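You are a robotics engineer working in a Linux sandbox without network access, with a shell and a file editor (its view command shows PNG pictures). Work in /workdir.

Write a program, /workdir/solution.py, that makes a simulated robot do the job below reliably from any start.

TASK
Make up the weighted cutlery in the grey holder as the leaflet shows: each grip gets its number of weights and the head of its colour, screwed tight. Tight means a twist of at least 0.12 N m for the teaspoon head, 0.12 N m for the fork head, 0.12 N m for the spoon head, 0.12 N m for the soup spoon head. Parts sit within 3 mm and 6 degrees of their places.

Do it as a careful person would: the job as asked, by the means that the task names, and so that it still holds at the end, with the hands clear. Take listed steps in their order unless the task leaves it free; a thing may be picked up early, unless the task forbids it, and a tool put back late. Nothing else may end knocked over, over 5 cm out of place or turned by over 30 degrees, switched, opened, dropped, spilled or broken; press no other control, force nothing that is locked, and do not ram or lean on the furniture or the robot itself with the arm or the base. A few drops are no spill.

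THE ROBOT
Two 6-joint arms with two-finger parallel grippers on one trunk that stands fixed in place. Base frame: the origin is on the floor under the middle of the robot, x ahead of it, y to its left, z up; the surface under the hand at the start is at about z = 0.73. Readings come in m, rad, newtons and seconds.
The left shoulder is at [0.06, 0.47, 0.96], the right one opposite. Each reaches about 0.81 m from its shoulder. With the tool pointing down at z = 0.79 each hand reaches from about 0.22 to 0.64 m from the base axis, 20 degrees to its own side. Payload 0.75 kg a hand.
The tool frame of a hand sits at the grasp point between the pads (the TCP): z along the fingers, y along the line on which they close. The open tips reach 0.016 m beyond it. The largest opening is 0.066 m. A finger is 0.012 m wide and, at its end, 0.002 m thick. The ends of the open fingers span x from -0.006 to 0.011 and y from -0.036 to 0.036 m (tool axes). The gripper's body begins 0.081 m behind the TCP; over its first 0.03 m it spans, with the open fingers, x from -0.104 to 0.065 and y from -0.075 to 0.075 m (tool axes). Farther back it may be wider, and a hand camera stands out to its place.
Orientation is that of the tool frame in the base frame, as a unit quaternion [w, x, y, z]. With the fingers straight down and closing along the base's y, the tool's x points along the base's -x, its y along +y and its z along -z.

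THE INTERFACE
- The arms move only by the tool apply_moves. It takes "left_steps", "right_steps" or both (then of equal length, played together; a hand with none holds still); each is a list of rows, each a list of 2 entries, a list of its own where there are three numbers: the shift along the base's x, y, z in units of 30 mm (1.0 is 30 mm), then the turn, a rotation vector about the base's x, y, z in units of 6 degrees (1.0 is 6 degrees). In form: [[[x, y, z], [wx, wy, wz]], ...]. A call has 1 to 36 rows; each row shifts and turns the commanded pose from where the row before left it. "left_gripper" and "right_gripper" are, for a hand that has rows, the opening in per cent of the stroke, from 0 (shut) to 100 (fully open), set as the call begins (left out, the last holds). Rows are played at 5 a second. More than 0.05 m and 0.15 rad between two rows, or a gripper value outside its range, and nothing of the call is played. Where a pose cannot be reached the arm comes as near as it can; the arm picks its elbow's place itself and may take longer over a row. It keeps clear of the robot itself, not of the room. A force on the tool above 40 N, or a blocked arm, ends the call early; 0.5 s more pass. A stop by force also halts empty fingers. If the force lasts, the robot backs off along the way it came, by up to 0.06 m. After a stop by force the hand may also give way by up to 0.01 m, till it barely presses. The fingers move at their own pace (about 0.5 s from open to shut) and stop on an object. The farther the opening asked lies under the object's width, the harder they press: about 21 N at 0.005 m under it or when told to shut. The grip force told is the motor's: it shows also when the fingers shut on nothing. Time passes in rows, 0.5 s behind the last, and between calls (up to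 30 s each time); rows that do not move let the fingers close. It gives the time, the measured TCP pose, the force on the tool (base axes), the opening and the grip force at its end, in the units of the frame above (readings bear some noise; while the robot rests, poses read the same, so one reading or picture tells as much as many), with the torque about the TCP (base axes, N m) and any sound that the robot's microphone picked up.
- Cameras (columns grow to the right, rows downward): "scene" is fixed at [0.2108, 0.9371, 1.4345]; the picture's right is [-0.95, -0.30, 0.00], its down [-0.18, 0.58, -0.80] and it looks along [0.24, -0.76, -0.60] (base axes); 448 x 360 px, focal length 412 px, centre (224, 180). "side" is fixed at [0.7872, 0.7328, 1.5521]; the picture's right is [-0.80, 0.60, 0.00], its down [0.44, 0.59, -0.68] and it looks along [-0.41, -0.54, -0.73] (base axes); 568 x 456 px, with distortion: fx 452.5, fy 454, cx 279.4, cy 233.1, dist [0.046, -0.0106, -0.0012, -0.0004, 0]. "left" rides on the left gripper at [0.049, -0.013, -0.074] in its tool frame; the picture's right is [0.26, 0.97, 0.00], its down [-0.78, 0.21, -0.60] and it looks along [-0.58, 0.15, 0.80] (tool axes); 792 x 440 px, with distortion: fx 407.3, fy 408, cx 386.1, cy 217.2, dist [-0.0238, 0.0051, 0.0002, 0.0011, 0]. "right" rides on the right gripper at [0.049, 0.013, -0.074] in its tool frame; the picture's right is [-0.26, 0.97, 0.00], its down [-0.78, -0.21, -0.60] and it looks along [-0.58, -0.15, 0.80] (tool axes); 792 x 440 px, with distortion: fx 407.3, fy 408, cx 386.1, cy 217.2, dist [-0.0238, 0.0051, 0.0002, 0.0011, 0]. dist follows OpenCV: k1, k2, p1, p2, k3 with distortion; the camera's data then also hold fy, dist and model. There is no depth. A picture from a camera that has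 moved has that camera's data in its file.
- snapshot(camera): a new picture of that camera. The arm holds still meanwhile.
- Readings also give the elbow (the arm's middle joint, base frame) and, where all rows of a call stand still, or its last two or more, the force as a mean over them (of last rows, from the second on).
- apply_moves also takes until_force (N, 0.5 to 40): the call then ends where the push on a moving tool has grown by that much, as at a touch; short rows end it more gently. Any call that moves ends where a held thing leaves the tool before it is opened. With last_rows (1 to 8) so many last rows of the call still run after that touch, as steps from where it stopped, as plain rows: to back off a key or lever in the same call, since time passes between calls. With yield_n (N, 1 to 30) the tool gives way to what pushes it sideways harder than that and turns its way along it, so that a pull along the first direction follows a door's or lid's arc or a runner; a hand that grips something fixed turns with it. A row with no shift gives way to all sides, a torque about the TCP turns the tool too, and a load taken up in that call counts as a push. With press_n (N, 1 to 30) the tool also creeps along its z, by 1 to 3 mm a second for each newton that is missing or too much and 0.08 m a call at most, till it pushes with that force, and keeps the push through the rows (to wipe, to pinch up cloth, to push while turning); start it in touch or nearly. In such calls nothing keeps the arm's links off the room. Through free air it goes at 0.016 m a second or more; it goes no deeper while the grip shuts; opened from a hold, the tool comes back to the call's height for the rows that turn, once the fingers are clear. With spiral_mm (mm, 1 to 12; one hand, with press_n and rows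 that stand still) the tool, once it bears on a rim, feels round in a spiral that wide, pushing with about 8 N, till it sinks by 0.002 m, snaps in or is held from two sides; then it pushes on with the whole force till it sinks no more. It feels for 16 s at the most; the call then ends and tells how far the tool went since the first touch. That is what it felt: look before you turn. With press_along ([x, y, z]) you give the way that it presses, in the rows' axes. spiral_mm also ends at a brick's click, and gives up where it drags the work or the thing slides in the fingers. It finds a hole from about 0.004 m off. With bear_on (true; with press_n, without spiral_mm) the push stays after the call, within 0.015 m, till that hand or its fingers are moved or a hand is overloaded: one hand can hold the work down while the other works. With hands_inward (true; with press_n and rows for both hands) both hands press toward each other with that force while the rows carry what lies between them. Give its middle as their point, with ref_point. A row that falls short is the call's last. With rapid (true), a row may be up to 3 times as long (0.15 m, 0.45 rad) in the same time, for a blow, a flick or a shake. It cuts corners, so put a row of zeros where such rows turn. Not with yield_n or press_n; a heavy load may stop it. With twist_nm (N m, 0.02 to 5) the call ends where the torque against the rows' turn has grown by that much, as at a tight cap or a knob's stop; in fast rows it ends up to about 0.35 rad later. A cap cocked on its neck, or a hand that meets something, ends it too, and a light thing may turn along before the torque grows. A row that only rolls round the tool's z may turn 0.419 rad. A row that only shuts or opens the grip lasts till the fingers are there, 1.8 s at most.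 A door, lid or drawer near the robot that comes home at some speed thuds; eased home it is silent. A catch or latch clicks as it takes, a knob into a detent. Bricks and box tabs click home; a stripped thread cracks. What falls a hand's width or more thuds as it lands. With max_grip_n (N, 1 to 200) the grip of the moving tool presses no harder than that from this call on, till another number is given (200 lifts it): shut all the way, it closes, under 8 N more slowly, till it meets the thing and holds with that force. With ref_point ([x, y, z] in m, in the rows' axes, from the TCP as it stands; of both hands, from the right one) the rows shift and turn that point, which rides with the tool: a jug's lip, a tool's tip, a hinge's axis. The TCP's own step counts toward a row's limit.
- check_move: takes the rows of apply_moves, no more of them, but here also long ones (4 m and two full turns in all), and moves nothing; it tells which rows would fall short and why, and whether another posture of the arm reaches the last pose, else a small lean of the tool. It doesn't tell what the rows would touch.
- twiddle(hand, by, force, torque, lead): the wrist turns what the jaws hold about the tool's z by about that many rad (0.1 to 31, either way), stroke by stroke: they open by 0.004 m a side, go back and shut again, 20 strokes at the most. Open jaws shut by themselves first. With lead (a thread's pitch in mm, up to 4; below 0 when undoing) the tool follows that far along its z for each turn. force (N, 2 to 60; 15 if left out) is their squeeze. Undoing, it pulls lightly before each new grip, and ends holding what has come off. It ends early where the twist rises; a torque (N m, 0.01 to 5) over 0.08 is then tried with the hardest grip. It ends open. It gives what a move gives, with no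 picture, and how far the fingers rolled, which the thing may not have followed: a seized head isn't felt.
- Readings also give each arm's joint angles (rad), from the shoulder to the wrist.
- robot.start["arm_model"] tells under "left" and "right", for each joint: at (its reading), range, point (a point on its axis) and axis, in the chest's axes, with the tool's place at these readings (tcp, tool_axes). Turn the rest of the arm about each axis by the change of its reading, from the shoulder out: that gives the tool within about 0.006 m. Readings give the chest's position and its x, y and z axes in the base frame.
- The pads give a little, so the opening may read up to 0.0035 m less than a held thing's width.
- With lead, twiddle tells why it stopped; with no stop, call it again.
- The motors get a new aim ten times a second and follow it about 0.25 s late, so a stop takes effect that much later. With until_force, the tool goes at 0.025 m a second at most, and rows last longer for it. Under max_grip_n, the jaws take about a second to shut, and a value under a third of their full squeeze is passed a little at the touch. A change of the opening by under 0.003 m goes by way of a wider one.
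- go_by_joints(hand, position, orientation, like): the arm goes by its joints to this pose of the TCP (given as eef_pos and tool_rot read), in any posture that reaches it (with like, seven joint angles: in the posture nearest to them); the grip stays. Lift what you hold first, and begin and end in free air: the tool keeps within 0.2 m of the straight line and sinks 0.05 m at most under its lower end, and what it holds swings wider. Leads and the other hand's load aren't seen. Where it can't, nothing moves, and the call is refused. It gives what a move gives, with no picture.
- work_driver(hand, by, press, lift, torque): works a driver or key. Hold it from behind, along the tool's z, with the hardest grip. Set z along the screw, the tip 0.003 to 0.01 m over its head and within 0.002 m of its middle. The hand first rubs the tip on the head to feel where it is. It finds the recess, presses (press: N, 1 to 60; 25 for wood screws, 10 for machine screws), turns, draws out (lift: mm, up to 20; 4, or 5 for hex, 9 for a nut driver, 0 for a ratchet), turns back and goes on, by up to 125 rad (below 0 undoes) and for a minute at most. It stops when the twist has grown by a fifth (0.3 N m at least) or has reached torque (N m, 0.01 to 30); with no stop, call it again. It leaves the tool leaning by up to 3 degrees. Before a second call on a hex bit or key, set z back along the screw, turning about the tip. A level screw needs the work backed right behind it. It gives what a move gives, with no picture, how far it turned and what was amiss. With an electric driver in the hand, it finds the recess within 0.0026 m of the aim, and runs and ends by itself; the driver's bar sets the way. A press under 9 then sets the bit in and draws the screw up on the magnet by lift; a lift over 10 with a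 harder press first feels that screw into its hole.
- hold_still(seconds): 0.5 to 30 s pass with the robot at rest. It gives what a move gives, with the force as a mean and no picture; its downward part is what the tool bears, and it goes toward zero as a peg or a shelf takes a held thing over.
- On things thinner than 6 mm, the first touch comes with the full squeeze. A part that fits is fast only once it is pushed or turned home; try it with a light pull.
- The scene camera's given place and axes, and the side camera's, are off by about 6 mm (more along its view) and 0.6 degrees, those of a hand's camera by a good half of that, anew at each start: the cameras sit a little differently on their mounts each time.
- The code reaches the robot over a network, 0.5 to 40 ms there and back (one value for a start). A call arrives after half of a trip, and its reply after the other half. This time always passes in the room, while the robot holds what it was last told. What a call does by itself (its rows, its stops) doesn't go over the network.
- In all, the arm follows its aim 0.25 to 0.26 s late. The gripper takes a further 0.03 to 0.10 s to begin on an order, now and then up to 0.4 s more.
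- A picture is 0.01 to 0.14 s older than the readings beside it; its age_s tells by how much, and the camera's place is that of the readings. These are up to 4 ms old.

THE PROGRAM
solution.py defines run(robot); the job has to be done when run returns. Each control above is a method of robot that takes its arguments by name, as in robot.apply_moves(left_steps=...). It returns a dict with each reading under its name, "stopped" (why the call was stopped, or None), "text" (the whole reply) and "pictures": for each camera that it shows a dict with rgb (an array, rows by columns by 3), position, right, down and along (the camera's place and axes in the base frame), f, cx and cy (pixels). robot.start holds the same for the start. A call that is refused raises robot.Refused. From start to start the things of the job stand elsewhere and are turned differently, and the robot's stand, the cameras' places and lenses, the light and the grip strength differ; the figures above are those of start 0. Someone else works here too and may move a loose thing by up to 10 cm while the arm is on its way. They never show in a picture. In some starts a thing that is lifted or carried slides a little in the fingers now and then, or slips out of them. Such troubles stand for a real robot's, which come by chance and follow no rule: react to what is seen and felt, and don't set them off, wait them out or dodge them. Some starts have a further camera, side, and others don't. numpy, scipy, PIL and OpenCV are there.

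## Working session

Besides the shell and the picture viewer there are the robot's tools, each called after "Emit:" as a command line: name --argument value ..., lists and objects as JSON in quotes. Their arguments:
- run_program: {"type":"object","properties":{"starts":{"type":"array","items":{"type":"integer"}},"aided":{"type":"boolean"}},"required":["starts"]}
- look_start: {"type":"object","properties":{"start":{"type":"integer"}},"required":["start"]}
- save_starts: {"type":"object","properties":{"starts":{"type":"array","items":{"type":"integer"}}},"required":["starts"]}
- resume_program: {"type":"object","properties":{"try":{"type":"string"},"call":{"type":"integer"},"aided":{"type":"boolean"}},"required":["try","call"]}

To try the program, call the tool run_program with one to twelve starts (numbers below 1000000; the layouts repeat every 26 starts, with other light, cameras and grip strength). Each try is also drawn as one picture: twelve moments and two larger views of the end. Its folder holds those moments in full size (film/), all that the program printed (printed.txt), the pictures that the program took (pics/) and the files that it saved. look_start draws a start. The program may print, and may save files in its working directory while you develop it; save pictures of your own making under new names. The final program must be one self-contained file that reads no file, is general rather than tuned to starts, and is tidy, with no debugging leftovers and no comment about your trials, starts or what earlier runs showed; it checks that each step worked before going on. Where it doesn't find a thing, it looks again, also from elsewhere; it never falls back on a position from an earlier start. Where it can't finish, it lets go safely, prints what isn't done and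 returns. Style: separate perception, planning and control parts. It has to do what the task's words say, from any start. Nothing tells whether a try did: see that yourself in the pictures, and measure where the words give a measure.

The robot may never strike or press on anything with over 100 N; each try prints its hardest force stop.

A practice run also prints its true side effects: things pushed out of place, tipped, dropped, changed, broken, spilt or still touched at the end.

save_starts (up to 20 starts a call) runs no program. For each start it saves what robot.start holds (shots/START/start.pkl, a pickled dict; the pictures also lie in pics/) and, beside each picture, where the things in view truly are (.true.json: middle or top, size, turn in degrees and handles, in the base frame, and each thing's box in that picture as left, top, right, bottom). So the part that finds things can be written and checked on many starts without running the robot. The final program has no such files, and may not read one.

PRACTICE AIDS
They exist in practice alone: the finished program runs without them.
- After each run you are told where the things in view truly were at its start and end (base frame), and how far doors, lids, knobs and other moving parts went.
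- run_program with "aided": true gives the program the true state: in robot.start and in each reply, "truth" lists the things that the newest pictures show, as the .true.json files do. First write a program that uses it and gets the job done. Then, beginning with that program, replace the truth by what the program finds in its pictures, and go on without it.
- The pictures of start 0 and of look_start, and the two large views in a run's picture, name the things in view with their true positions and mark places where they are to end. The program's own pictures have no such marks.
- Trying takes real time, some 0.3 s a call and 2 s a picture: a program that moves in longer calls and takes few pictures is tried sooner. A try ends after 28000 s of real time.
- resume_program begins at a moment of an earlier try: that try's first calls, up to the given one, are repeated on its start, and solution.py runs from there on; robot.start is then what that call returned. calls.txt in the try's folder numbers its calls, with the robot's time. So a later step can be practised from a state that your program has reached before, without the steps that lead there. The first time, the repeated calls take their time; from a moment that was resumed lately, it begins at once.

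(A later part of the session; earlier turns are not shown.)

Emit:
run_program --starts '[16,17,18,19,20,21,23,24,25]' --aided true

```text
start 16: the program ran to its end; ended at 74 s after 35 calls; force stops 0; side effects: none; picture: runs/018_start16/film.png
truly, at the start (base frame, m): cutlery grip middle [0.363, 0.275, 0.784], turned 113.0 degrees; grip weight middle [0.494, -0.377, 0.74], turned -4.0 degrees; cutlery grip middle [0.587, 0.351, 0.784], turned 51.0 degrees; grip weight middle [0.453, 0.383, 0.74], turned 22.0 degrees; grip weight middle [0.666, -0.361, 0.74], turned -70.0 degrees; cutlery grip middle [0.574, 0.106, 0.784], turned 42.0 degrees; grip weight middle [0.369, 0.008, 0.74], turned -56.0 degrees; grip weight middle [0.268, -0.348, 0.74], turned -155.0 degrees; grip weight middle [0.38, 0.057, 0.74], turned -37.0 degrees; cutlery grip middle [0.523, 0.388, 0.784], turned -149.0 degrees; grip weight middle [0.565, 0.045, 0.74], turned 45.0 degrees; grip weight middle [0.268, 0.34, 0.74], turned 98.0 degrees; grip weight middle [0.291, -0.126, 0.74], turned 12.0 degrees; grip weight middle [0.374, 0.335, 0.74], turned 4.0 degrees; teaspoon head middle [0.461, -0.304, 0.781], turned 169.0 degrees; fork head middle [0.563, -0.164, 0.799], turned -92.0 degrees
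truly, at the end (base frame, m): cutlery grip middle [0.363, 0.275, 0.784], turned 113.0 degrees; grip weight middle [0.494, -0.377, 0.74], turned -4.0 degrees; cutlery grip middle [0.587, 0.351, 0.784], turned 51.0 degrees; grip weight middle [0.453, 0.383, 0.74], turned 22.0 degrees; grip weight middle [0.666, -0.361, 0.74], turned -70.0 degrees; cutlery grip middle [0.574, 0.106, 0.784], turned 42.0 degrees; grip weight middle [0.369, 0.008, 0.74], turned -56.0 degrees; grip weight middle [0.268, -0.348, 0.74], turned -155.0 degrees; grip weight middle [0.38, 0.057, 0.74], turned -37.0 degrees; cutlery grip middle [0.523, 0.388, 0.784], turned -149.0 degrees; grip weight middle [0.565, 0.045, 0.74], turned 45.0 degrees; grip weight middle [0.268, 0.34, 0.74], turned 98.0 degrees; grip weight middle [0.291, -0.126, 0.74], turned 12.0 degrees; grip weight middle [0.374, 0.335, 0.74], turned 4.0 degrees; teaspoon head middle [0.461, -0.304, 0.781], turned 169.0 degrees; fork head middle [0.563, -0.164, 0.799], turned -92.0 degrees
[4, 10, 4, 1] [] cpu 32

start 17: the program ran to its end; ended at 75 s after 35 calls; force stops 0; side effects: none; picture: runs/018_start17/film.png
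truly, at the start (base frame, m): cutlery grip middle [0.587, 0.305, 0.784], turned 121.0 degrees; grip weight middle [0.33, 0.196, 0.74], turned 70.0 degrees; cutlery grip middle [0.418, 0.22, 0.784], turned 112.0 degrees; grip weight middle [0.559, 0.069, 0.74], turned -69.0 degrees; grip weight middle [0.293, -0.042, 0.74], turned -17.0 degrees; cutlery grip middle [0.522, -0.035, 0.784], turned 35.0 degrees; grip weight middle [0.564, 0.22, 0.74], turned 121.0 degrees; grip weight middle [0.61, -0.055, 0.74], turned 89.0 degrees; grip weight middle [0.565, 0.373, 0.74], turned -115.0 degrees; cutlery grip middle [0.458, 0.519, 0.784], turned 51.0 degrees; grip weight middle [0.57, 0.001, 0.74], turned 107.0 degrees; grip weight middle [0.578, 0.464, 0.74], turned -141.0 degrees; grip weight middle [0.615, -0.199, 0.74], turned -107.0 degrees; grip weight middle [0.308, 0.269, 0.74], turned -108.0 degrees; teaspoon head middle [0.466, -0.113, 0.781], turned -175.0 degrees; fork head middle [0.55, -0.117, 0.799], turned -90.0 degrees
truly, at the end (base frame, m): cutlery grip middle [0.587, 0.305, 0.784], turned 121.0 degrees; grip weight middle [0.33, 0.196, 0.74], turned 70.0 degrees; cutlery grip middle [0.418, 0.22, 0.784], turned 112.0 degrees; grip weight middle [0.559, 0.069, 0.74], turned -69.0 degrees; grip weight middle [0.293, -0.042, 0.74], turned -17.0 degrees; cutlery grip middle [0.522, -0.035, 0.784], turned 35.0 degrees; grip weight middle [0.564, 0.22, 0.74], turned 121.0 degrees; grip weight middle [0.61, -0.055, 0.74], turned 89.0 degrees; grip weight middle [0.565, 0.373, 0.74], turned -115.0 degrees; cutlery grip middle [0.458, 0.519, 0.784], turned 51.0 degrees; grip weight middle [0.57, 0.001, 0.74], turned 107.0 degrees; grip weight middle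 [0.578, 0.464, 0.74], turned -141.0 degrees; grip weight middle [0.615, -0.199, 0.74], turned -107.0 degrees; grip weight middle [0.308, 0.269, 0.74], turned -108.0 degrees; teaspoon head middle [0.466, -0.113, 0.781], turned -175.0 degrees; fork head middle [0.55, -0.117, 0.799], turned -90.0 degrees
[4, 10, 4, 1] [] cpu 30

start 18: the program ran to its end; ended at 78 s after 35 calls; force stops 0; side effects: none; picture: runs/018_start18/film.png
truly, at the start (base frame, m): cutlery grip middle [0.558, 0.336, 0.784], turned -22.0 degrees; grip weight middle [0.581, 0.083, 0.74], turned 63.0 degrees; cutlery grip middle [0.523, 0.392, 0.784], turned 83.0 degrees; grip weight middle [0.459, 0.241, 0.74], turned -48.0 degrees; grip weight middle [0.537, -0.243, 0.74], turned 101.0 degrees; cutlery grip middle [0.634, 0.263, 0.784], turned 125.0 degrees; grip weight middle [0.686, 0.361, 0.74], turned 81.0 degrees; grip weight middle [0.507, -0.168, 0.74], turned -57.0 degrees; grip weight middle [0.576, 0.015, 0.74], turned 11.0 degrees; cutlery grip middle [0.367, 0.208, 0.784], turned 138.0 degrees; grip weight middle [0.444, -0.037, 0.74], turned 12.0 degrees; grip weight middle [0.283, 0.353, 0.74], turned 178.0 degrees; grip weight middle [0.338, -0.012, 0.74], turned 138.0 degrees; grip weight middle [0.498, 0.486, 0.74], turned 107.0 degrees; teaspoon head middle [0.451, 0.021, 0.781], turned -153.0 degrees; fork head middle [0.598, -0.133, 0.799], turned -83.0 degrees
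truly, at the end (base frame, m): cutlery grip middle [0.558, 0.336, 0.784], turned -22.0 degrees; grip weight middle [0.581, 0.083, 0.74], turned 63.0 degrees; cutlery grip middle [0.523, 0.392, 0.784], turned 83.0 degrees; grip weight middle [0.459, 0.241, 0.74], turned -48.0 degrees; grip weight middle [0.537, -0.243, 0.74], turned 101.0 degrees; cutlery grip middle [0.634, 0.263, 0.784], turned 125.0 degrees; grip weight middle [0.686, 0.361, 0.74], turned 81.0 degrees; grip weight middle [0.507, -0.168, 0.74], turned -57.0 degrees; grip weight middle [0.576, 0.015, 0.74], turned 11.0 degrees; cutlery grip middle [0.367, 0.208, 0.784], turned 138.0 degrees; grip weight middle [0.444, -0.037, 0.74], turned 12.0 degrees; grip weight middle [0.283, 0.353, 0.74], turned 178.0 degrees; grip weight middle [0.338, -0.012, 0.74], turned 138.0 degrees; grip weight middle [0.498, 0.486, 0.74], turned 107.0 degrees; teaspoon head middle [0.451, 0.021, 0.781], turned -153.0 degrees; fork head middle [0.598, -0.133, 0.799], turned -83.0 degrees
[4, 10, 4, 1] [] cpu 33

start 19: the program ran to its end; ended at 77 s after 35 calls; force stops 0; side effects: none; picture: runs/018_start19/film.png
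truly, at the start (base frame, m): cutlery grip middle [0.566, 0.052, 0.784], turned 30.0 degrees; grip weight middle [0.522, -0.167, 0.74], turned 1.0 degrees; cutlery grip middle [0.329, 0.168, 0.784], turned 54.0 degrees; grip weight middle [0.39, 0.043, 0.74], turned 178.0 degrees; grip weight middle [0.268, -0.34, 0.74], turned -19.0 degrees; cutlery grip middle [0.523, 0.265, 0.784], turned 52.0 degrees; grip weight middle [0.435, 0.316, 0.74], turned 175.0 degrees; grip weight middle [0.341, -0.137, 0.74], turned 66.0 degrees; grip weight middle [0.368, 0.3, 0.74], turned 174.0 degrees; cutlery grip middle [0.356, -0.047, 0.784], turned -141.0 degrees; grip weight middle [0.623, -0.096, 0.74], turned 13.0 degrees; grip weight middle [0.455, 0.182, 0.74], turned -118.0 degrees; grip weight middle [0.583, -0.181, 0.74], turned -67.0 degrees; grip weight middle [0.471, 0.389, 0.74], turned -115.0 degrees; teaspoon head middle [0.388, -0.113, 0.781], turned -10.0 degrees; fork head middle [0.563, -0.242, 0.799], turned -102.0 degrees
truly, at the end (base frame, m): cutlery grip middle [0.566, 0.052, 0.784], turned 30.0 degrees; grip weight middle [0.522, -0.167, 0.74], turned 1.0 degrees; cutlery grip middle [0.329, 0.168, 0.784], turned 54.0 degrees; grip weight middle [0.39, 0.043, 0.74], turned 178.0 degrees; grip weight middle [0.268, -0.34, 0.74], turned -19.0 degrees; cutlery grip middle [0.523, 0.265, 0.784], turned 52.0 degrees; grip weight middle [0.435, 0.316, 0.74], turned 175.0 degrees; grip weight middle [0.341, -0.137, 0.74], turned 66.0 degrees; grip weight middle [0.368, 0.3, 0.74], turned 174.0 degrees; cutlery grip middle [0.356, -0.047, 0.784], turned -141.0 degrees; grip weight middle [0.623, -0.096, 0.74], turned 13.0 degrees; grip weight middle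 [0.455, 0.182, 0.74], turned -118.0 degrees; grip weight middle [0.583, -0.181, 0.74], turned -67.0 degrees; grip weight middle [0.471, 0.389, 0.74], turned -115.0 degrees; teaspoon head middle [0.388, -0.113, 0.781], turned -10.0 degrees; fork head middle [0.563, -0.242, 0.799], turned -102.0 degrees
[4, 10, 4, 1] [] cpu 30

start 20: the program ran to its end; ended at 83 s after 35 calls; force stops 0; side effects: none; picture: runs/018_start20/film.png
truly, at the start (base frame, m): cutlery grip middle [0.484, 0.376, 0.784], turned -109.0 degrees; grip weight middle [0.536, -0.251, 0.74], turned 173.0 degrees; cutlery grip middle [0.593, 0.391, 0.784], turned -15.0 degrees; grip weight middle [0.63, 0.081, 0.74], turned 102.0 degrees; grip weight middle [0.402, 0.03, 0.74], turned -18.0 degrees; cutlery grip middle [0.613, 0.203, 0.784], turned 75.0 degrees; grip weight middle [0.587, 0.084, 0.74], turned -78.0 degrees; grip weight middle [0.456, -0.126, 0.74], turned -79.0 degrees; grip weight middle [0.388, 0.445, 0.74], turned 160.0 degrees; cutlery grip middle [0.493, 0.213, 0.784], turned -8.0 degrees; grip weight middle [0.436, -0.079, 0.74], turned 10.0 degrees; grip weight middle [0.727, 0.327, 0.74], turned -153.0 degrees; grip weight middle [0.323, -0.34, 0.74], turned 132.0 degrees; grip weight middle [0.58, -0.001, 0.74], turned -15.0 degrees; teaspoon head middle [0.597, -0.418, 0.781], turned 133.0 degrees; fork head middle [0.589, -0.169, 0.799], turned -79.0 degrees
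truly, at the end (base frame, m): cutlery grip middle [0.484, 0.376, 0.784], turned -109.0 degrees; grip weight middle [0.536, -0.251, 0.74], turned 173.0 degrees; cutlery grip middle [0.593, 0.391, 0.784], turned -15.0 degrees; grip weight middle [0.63, 0.081, 0.74], turned 102.0 degrees; grip weight middle [0.402, 0.03, 0.74], turned -18.0 degrees; cutlery grip middle [0.613, 0.203, 0.784], turned 75.0 degrees; grip weight middle [0.587, 0.084, 0.74], turned -78.0 degrees; grip weight middle [0.456, -0.126, 0.74], turned -79.0 degrees; grip weight middle [0.388, 0.445, 0.74], turned 160.0 degrees; cutlery grip middle [0.493, 0.213, 0.784], turned -8.0 degrees; grip weight middle [0.436, -0.079, 0.74], turned 10.0 degrees; grip weight middle [0.727, 0.327, 0.74], turned -153.0 degrees; grip weight middle [0.323, -0.34, 0.74], turned 132.0 degrees; grip weight middle [0.58, -0.001, 0.74], turned -15.0 degrees; teaspoon head middle [0.597, -0.418, 0.781], turned 133.0 degrees; fork head middle [0.589, -0.169, 0.799], turned -79.0 degrees
[4, 10, 4, 1] ['blue head'] cpu 31

start 21: the program ran to its end; ended at 81 s after 35 calls; force stops 0; side effects: none; picture: runs/018_start21/film.png
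truly, at the start (base frame, m): cutlery grip middle [0.463, 0.246, 0.784], turned -87.0 degrees; grip weight middle [0.386, 0.029, 0.74], turned -119.0 degrees; cutlery grip middle [0.678, 0.495, 0.784], turned -143.0 degrees; grip weight middle [0.54, 0.131, 0.74], turned 42.0 degrees; grip weight middle [0.557, -0.084, 0.74], turned 100.0 degrees; cutlery grip middle [0.593, 0.087, 0.784], turned 1.0 degrees; grip weight middle [0.617, 0.478, 0.74], turned 142.0 degrees; grip weight middle [0.624, -0.117, 0.74], turned 48.0 degrees; grip weight middle [0.372, 0.176, 0.74], turned 147.0 degrees; cutlery grip middle [0.308, 0.218, 0.784], turned -65.0 degrees; grip weight middle [0.536, 0.052, 0.74], turned 124.0 degrees; grip weight middle [0.495, 0.338, 0.74], turned 47.0 degrees; grip weight middle [0.52, -0.408, 0.74], turned 77.0 degrees; grip weight middle [0.638, 0.138, 0.74], turned 78.0 degrees; teaspoon head middle [0.329, -0.176, 0.781], turned -26.0 degrees; fork head middle [0.483, -0.122, 0.799], turned -88.0 degrees
truly, at the end (base frame, m): cutlery grip middle [0.463, 0.246, 0.784], turned -87.0 degrees; grip weight middle [0.386, 0.029, 0.74], turned -119.0 degrees; cutlery grip middle [0.678, 0.495, 0.784], turned -143.0 degrees; grip weight middle [0.54, 0.131, 0.74], turned 42.0 degrees; grip weight middle [0.557, -0.084, 0.74], turned 100.0 degrees; cutlery grip middle [0.593, 0.087, 0.784], turned 1.0 degrees; grip weight middle [0.617, 0.478, 0.74], turned 142.0 degrees; grip weight middle [0.624, -0.117, 0.74], turned 48.0 degrees; grip weight middle [0.372, 0.176, 0.74], turned 147.0 degrees; cutlery grip middle [0.308, 0.218, 0.784], turned -65.0 degrees; grip weight middle [0.536, 0.052, 0.74], turned 124.0 degrees; grip weight middle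 [0.495, 0.338, 0.74], turned 47.0 degrees; grip weight middle [0.52, -0.408, 0.74], turned 77.0 degrees; grip weight middle [0.638, 0.138, 0.74], turned 78.0 degrees; teaspoon head middle [0.329, -0.176, 0.781], turned -26.0 degrees; fork head middle [0.483, -0.122, 0.799], turned -88.0 degrees
[4, 10, 4, 1] [] cpu 28

start 23: the program ran to its end; ended at 82 s after 35 calls; force stops 0; side effects: none; picture: runs/018_start23/film.png
truly, at the start (base frame, m): cutlery grip middle [0.614, 0.119, 0.784], turned -155.0 degrees; grip weight middle [0.523, -0.213, 0.74], turned -90.0 degrees; cutlery grip middle [0.631, 0.27, 0.784], turned -5.0 degrees; grip weight middle [0.412, 0.069, 0.74], turned -69.0 degrees; cutlery grip middle [0.679, 0.516, 0.784], turned -177.0 degrees; grip weight middle [0.37, 0.323, 0.74], turned 20.0 degrees; grip weight middle [0.525, -0.132, 0.74], turned -138.0 degrees; grip weight middle [0.529, 0.484, 0.74], turned -142.0 degrees; cutlery grip middle [0.37, 0.128, 0.784], turned 99.0 degrees; grip weight middle [0.424, 0.133, 0.74], turned -156.0 degrees; grip weight middle [0.426, 0.203, 0.74], turned 54.0 degrees; grip weight middle [0.419, 0.012, 0.74], turned 56.0 degrees; grip weight middle [0.724, 0.413, 0.74], turned -159.0 degrees; teaspoon head middle [0.3, -0.155, 0.781], turned -180.0 degrees; fork head middle [0.641, -0.092, 0.799], turned -101.0 degrees; spoon head middle [0.495, -0.259, 0.741], turned 73.0 degrees
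truly, at the end (base frame, m): cutlery grip middle [0.614, 0.119, 0.784], turned -155.0 degrees; grip weight middle [0.523, -0.213, 0.74], turned -90.0 degrees; cutlery grip middle [0.631, 0.27, 0.784], turned -5.0 degrees; grip weight middle [0.412, 0.069, 0.74], turned -69.0 degrees; grip weight middle [0.349, 0.052, 0.74], turned -50.0 degrees; cutlery grip middle [0.679, 0.516, 0.784], turned -177.0 degrees; grip weight middle [0.37, 0.323, 0.74], turned 20.0 degrees; grip weight middle [0.525, -0.132, 0.74], turned -138.0 degrees; grip weight middle [0.529, 0.484, 0.74], turned -142.0 degrees; cutlery grip middle [0.37, 0.128, 0.784], turned 99.0 degrees; grip weight middle [0.424, 0.133, 0.74], turned -156.0 degrees; grip weight middle [0.426, 0.203, 0.74], turned 54.0 degrees; grip weight middle [0.419, 0.012, 0.74], turned 56.0 degrees; grip weight middle [0.724, 0.413, 0.74], turned -159.0 degrees; teaspoon head middle [0.3, -0.155, 0.781], turned -180.0 degrees; fork head middle [0.641, -0.092, 0.799], turned -101.0 degrees
[4, 10, 4, 1] ['blue head'] cpu 28

start 24: the program ran to its end; ended at 73 s after 35 calls; force stops 0; side effects: none; picture: runs/018_start24/film.png
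truly, at the start (base frame, m): cutlery grip middle [0.458, 0.411, 0.784], turned -6.0 degrees; grip weight middle [0.527, -0.127, 0.74], turned -167.0 degrees; cutlery grip middle [0.349, 0.299, 0.784], turned 158.0 degrees; grip weight middle [0.457, 0.363, 0.74], turned -82.0 degrees; grip weight middle [0.428, -0.237, 0.74], turned 47.0 degrees; cutlery grip middle [0.413, 0.272, 0.784], turned 142.0 degrees; grip weight middle [0.581, 0.213, 0.74], turned -119.0 degrees; grip weight middle [0.691, -0.268, 0.74], turned -174.0 degrees; grip weight middle [0.35, 0.161, 0.74], turned 44.0 degrees; cutlery grip middle [0.409, 0.175, 0.784], turned -98.0 degrees; grip weight middle [0.394, -0.19, 0.74], turned -2.0 degrees; grip weight middle [0.66, 0.138, 0.74], turned -128.0 degrees; grip weight middle [0.516, -0.3, 0.74], turned 131.0 degrees; grip weight middle [0.511, 0.363, 0.74], turned 139.0 degrees; teaspoon head middle [0.625, 0.058, 0.781], turned -14.0 degrees; fork head middle [0.59, -0.111, 0.799], turned -90.0 degrees
truly, at the end (base frame, m): cutlery grip middle [0.458, 0.411, 0.784], turned -6.0 degrees; grip weight middle [0.527, -0.127, 0.74], turned -167.0 degrees; cutlery grip middle [0.349, 0.299, 0.784], turned 158.0 degrees; grip weight middle [0.457, 0.363, 0.74], turned -82.0 degrees; grip weight middle [0.428, -0.237, 0.74], turned 47.0 degrees; cutlery grip middle [0.413, 0.272, 0.784], turned 142.0 degrees; grip weight middle [0.581, 0.213, 0.74], turned -119.0 degrees; grip weight middle [0.691, -0.268, 0.74], turned -174.0 degrees; grip weight middle [0.35, 0.161, 0.74], turned 44.0 degrees; cutlery grip middle [0.409, 0.175, 0.784], turned -98.0 degrees; grip weight middle [0.394, -0.19, 0.74], turned -2.0 degrees; grip weight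 middle [0.66, 0.138, 0.74], turned -128.0 degrees; grip weight middle [0.516, -0.3, 0.74], turned 131.0 degrees; grip weight middle [0.511, 0.363, 0.74], turned 139.0 degrees; teaspoon head middle [0.625, 0.058, 0.781], turned -14.0 degrees; fork head middle [0.59, -0.111, 0.799], turned -90.0 degrees
[4, 10, 4, 1] [] cpu 27

start 25: the program ran to its end; ended at 80 s after 35 calls; force stops 0; side effects: none; picture: runs/018_start25/film.png
truly, at the start (base frame, m): cutlery grip middle [0.709, 0.285, 0.784], turned -96.0 degrees; grip weight middle [0.577, -0.111, 0.74], turned -90.0 degrees; cutlery grip middle [0.409, 0.287, 0.784], turned 91.0 degrees; grip weight middle [0.552, 0.38, 0.74], turned 141.0 degrees; grip weight middle [0.712, -0.376, 0.74], turned -33.0 degrees; cutlery grip middle [0.393, 0.15, 0.784], turned -58.0 degrees; grip weight middle [0.577, 0.431, 0.74], turned 22.0 degrees; grip weight middle [0.269, -0.336, 0.74], turned -11.0 degrees; grip weight middle [0.654, 0.16, 0.74], turned 88.0 degrees; cutlery grip middle [0.444, 0.126, 0.784], turned -179.0 degrees; grip weight middle [0.533, -0.108, 0.74], turned 67.0 degrees; grip weight middle [0.614, 0.136, 0.74], turned -137.0 degrees; grip weight middle [0.383, -0.113, 0.74], turned -169.0 degrees; grip weight middle [0.46, 0.251, 0.74], turned 61.0 degrees; teaspoon head middle [0.383, -0.243, 0.781], turned 43.0 degrees; fork head middle [0.556, -0.194, 0.799], turned -94.0 degrees
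truly, at the end (base frame, m): cutlery grip middle [0.709, 0.285, 0.784], turned -96.0 degrees; grip weight middle [0.577, -0.111, 0.74], turned -90.0 degrees; cutlery grip middle [0.409, 0.287, 0.784], turned 91.0 degrees; grip weight middle [0.552, 0.38, 0.74], turned 141.0 degrees; grip weight middle [0.712, -0.376, 0.74], turned -33.0 degrees; cutlery grip middle [0.393, 0.15, 0.784], turned -58.0 degrees; grip weight middle [0.577, 0.431, 0.74], turned 22.0 degrees; grip weight middle [0.269, -0.336, 0.74], turned -11.0 degrees; grip weight middle [0.654, 0.16, 0.74], turned 88.0 degrees; cutlery grip middle [0.444, 0.126, 0.784], turned -179.0 degrees; grip weight middle [0.533, -0.108, 0.74], turned 67.0 degrees; grip weight middle [0.614, 0.136, 0.74], turned -137.0 degrees; grip weight middle [0.383, -0.113, 0.74], turned -169.0 degrees; grip weight middle [0.46, 0.251, 0.74], turned 61.0 degrees; teaspoon head middle [0.383, -0.243, 0.781], turned 43.0 degrees; fork head middle [0.556, -0.194, 0.799], turned -94.0 degrees
[4, 10, 4, 1] [] cpu 33
```

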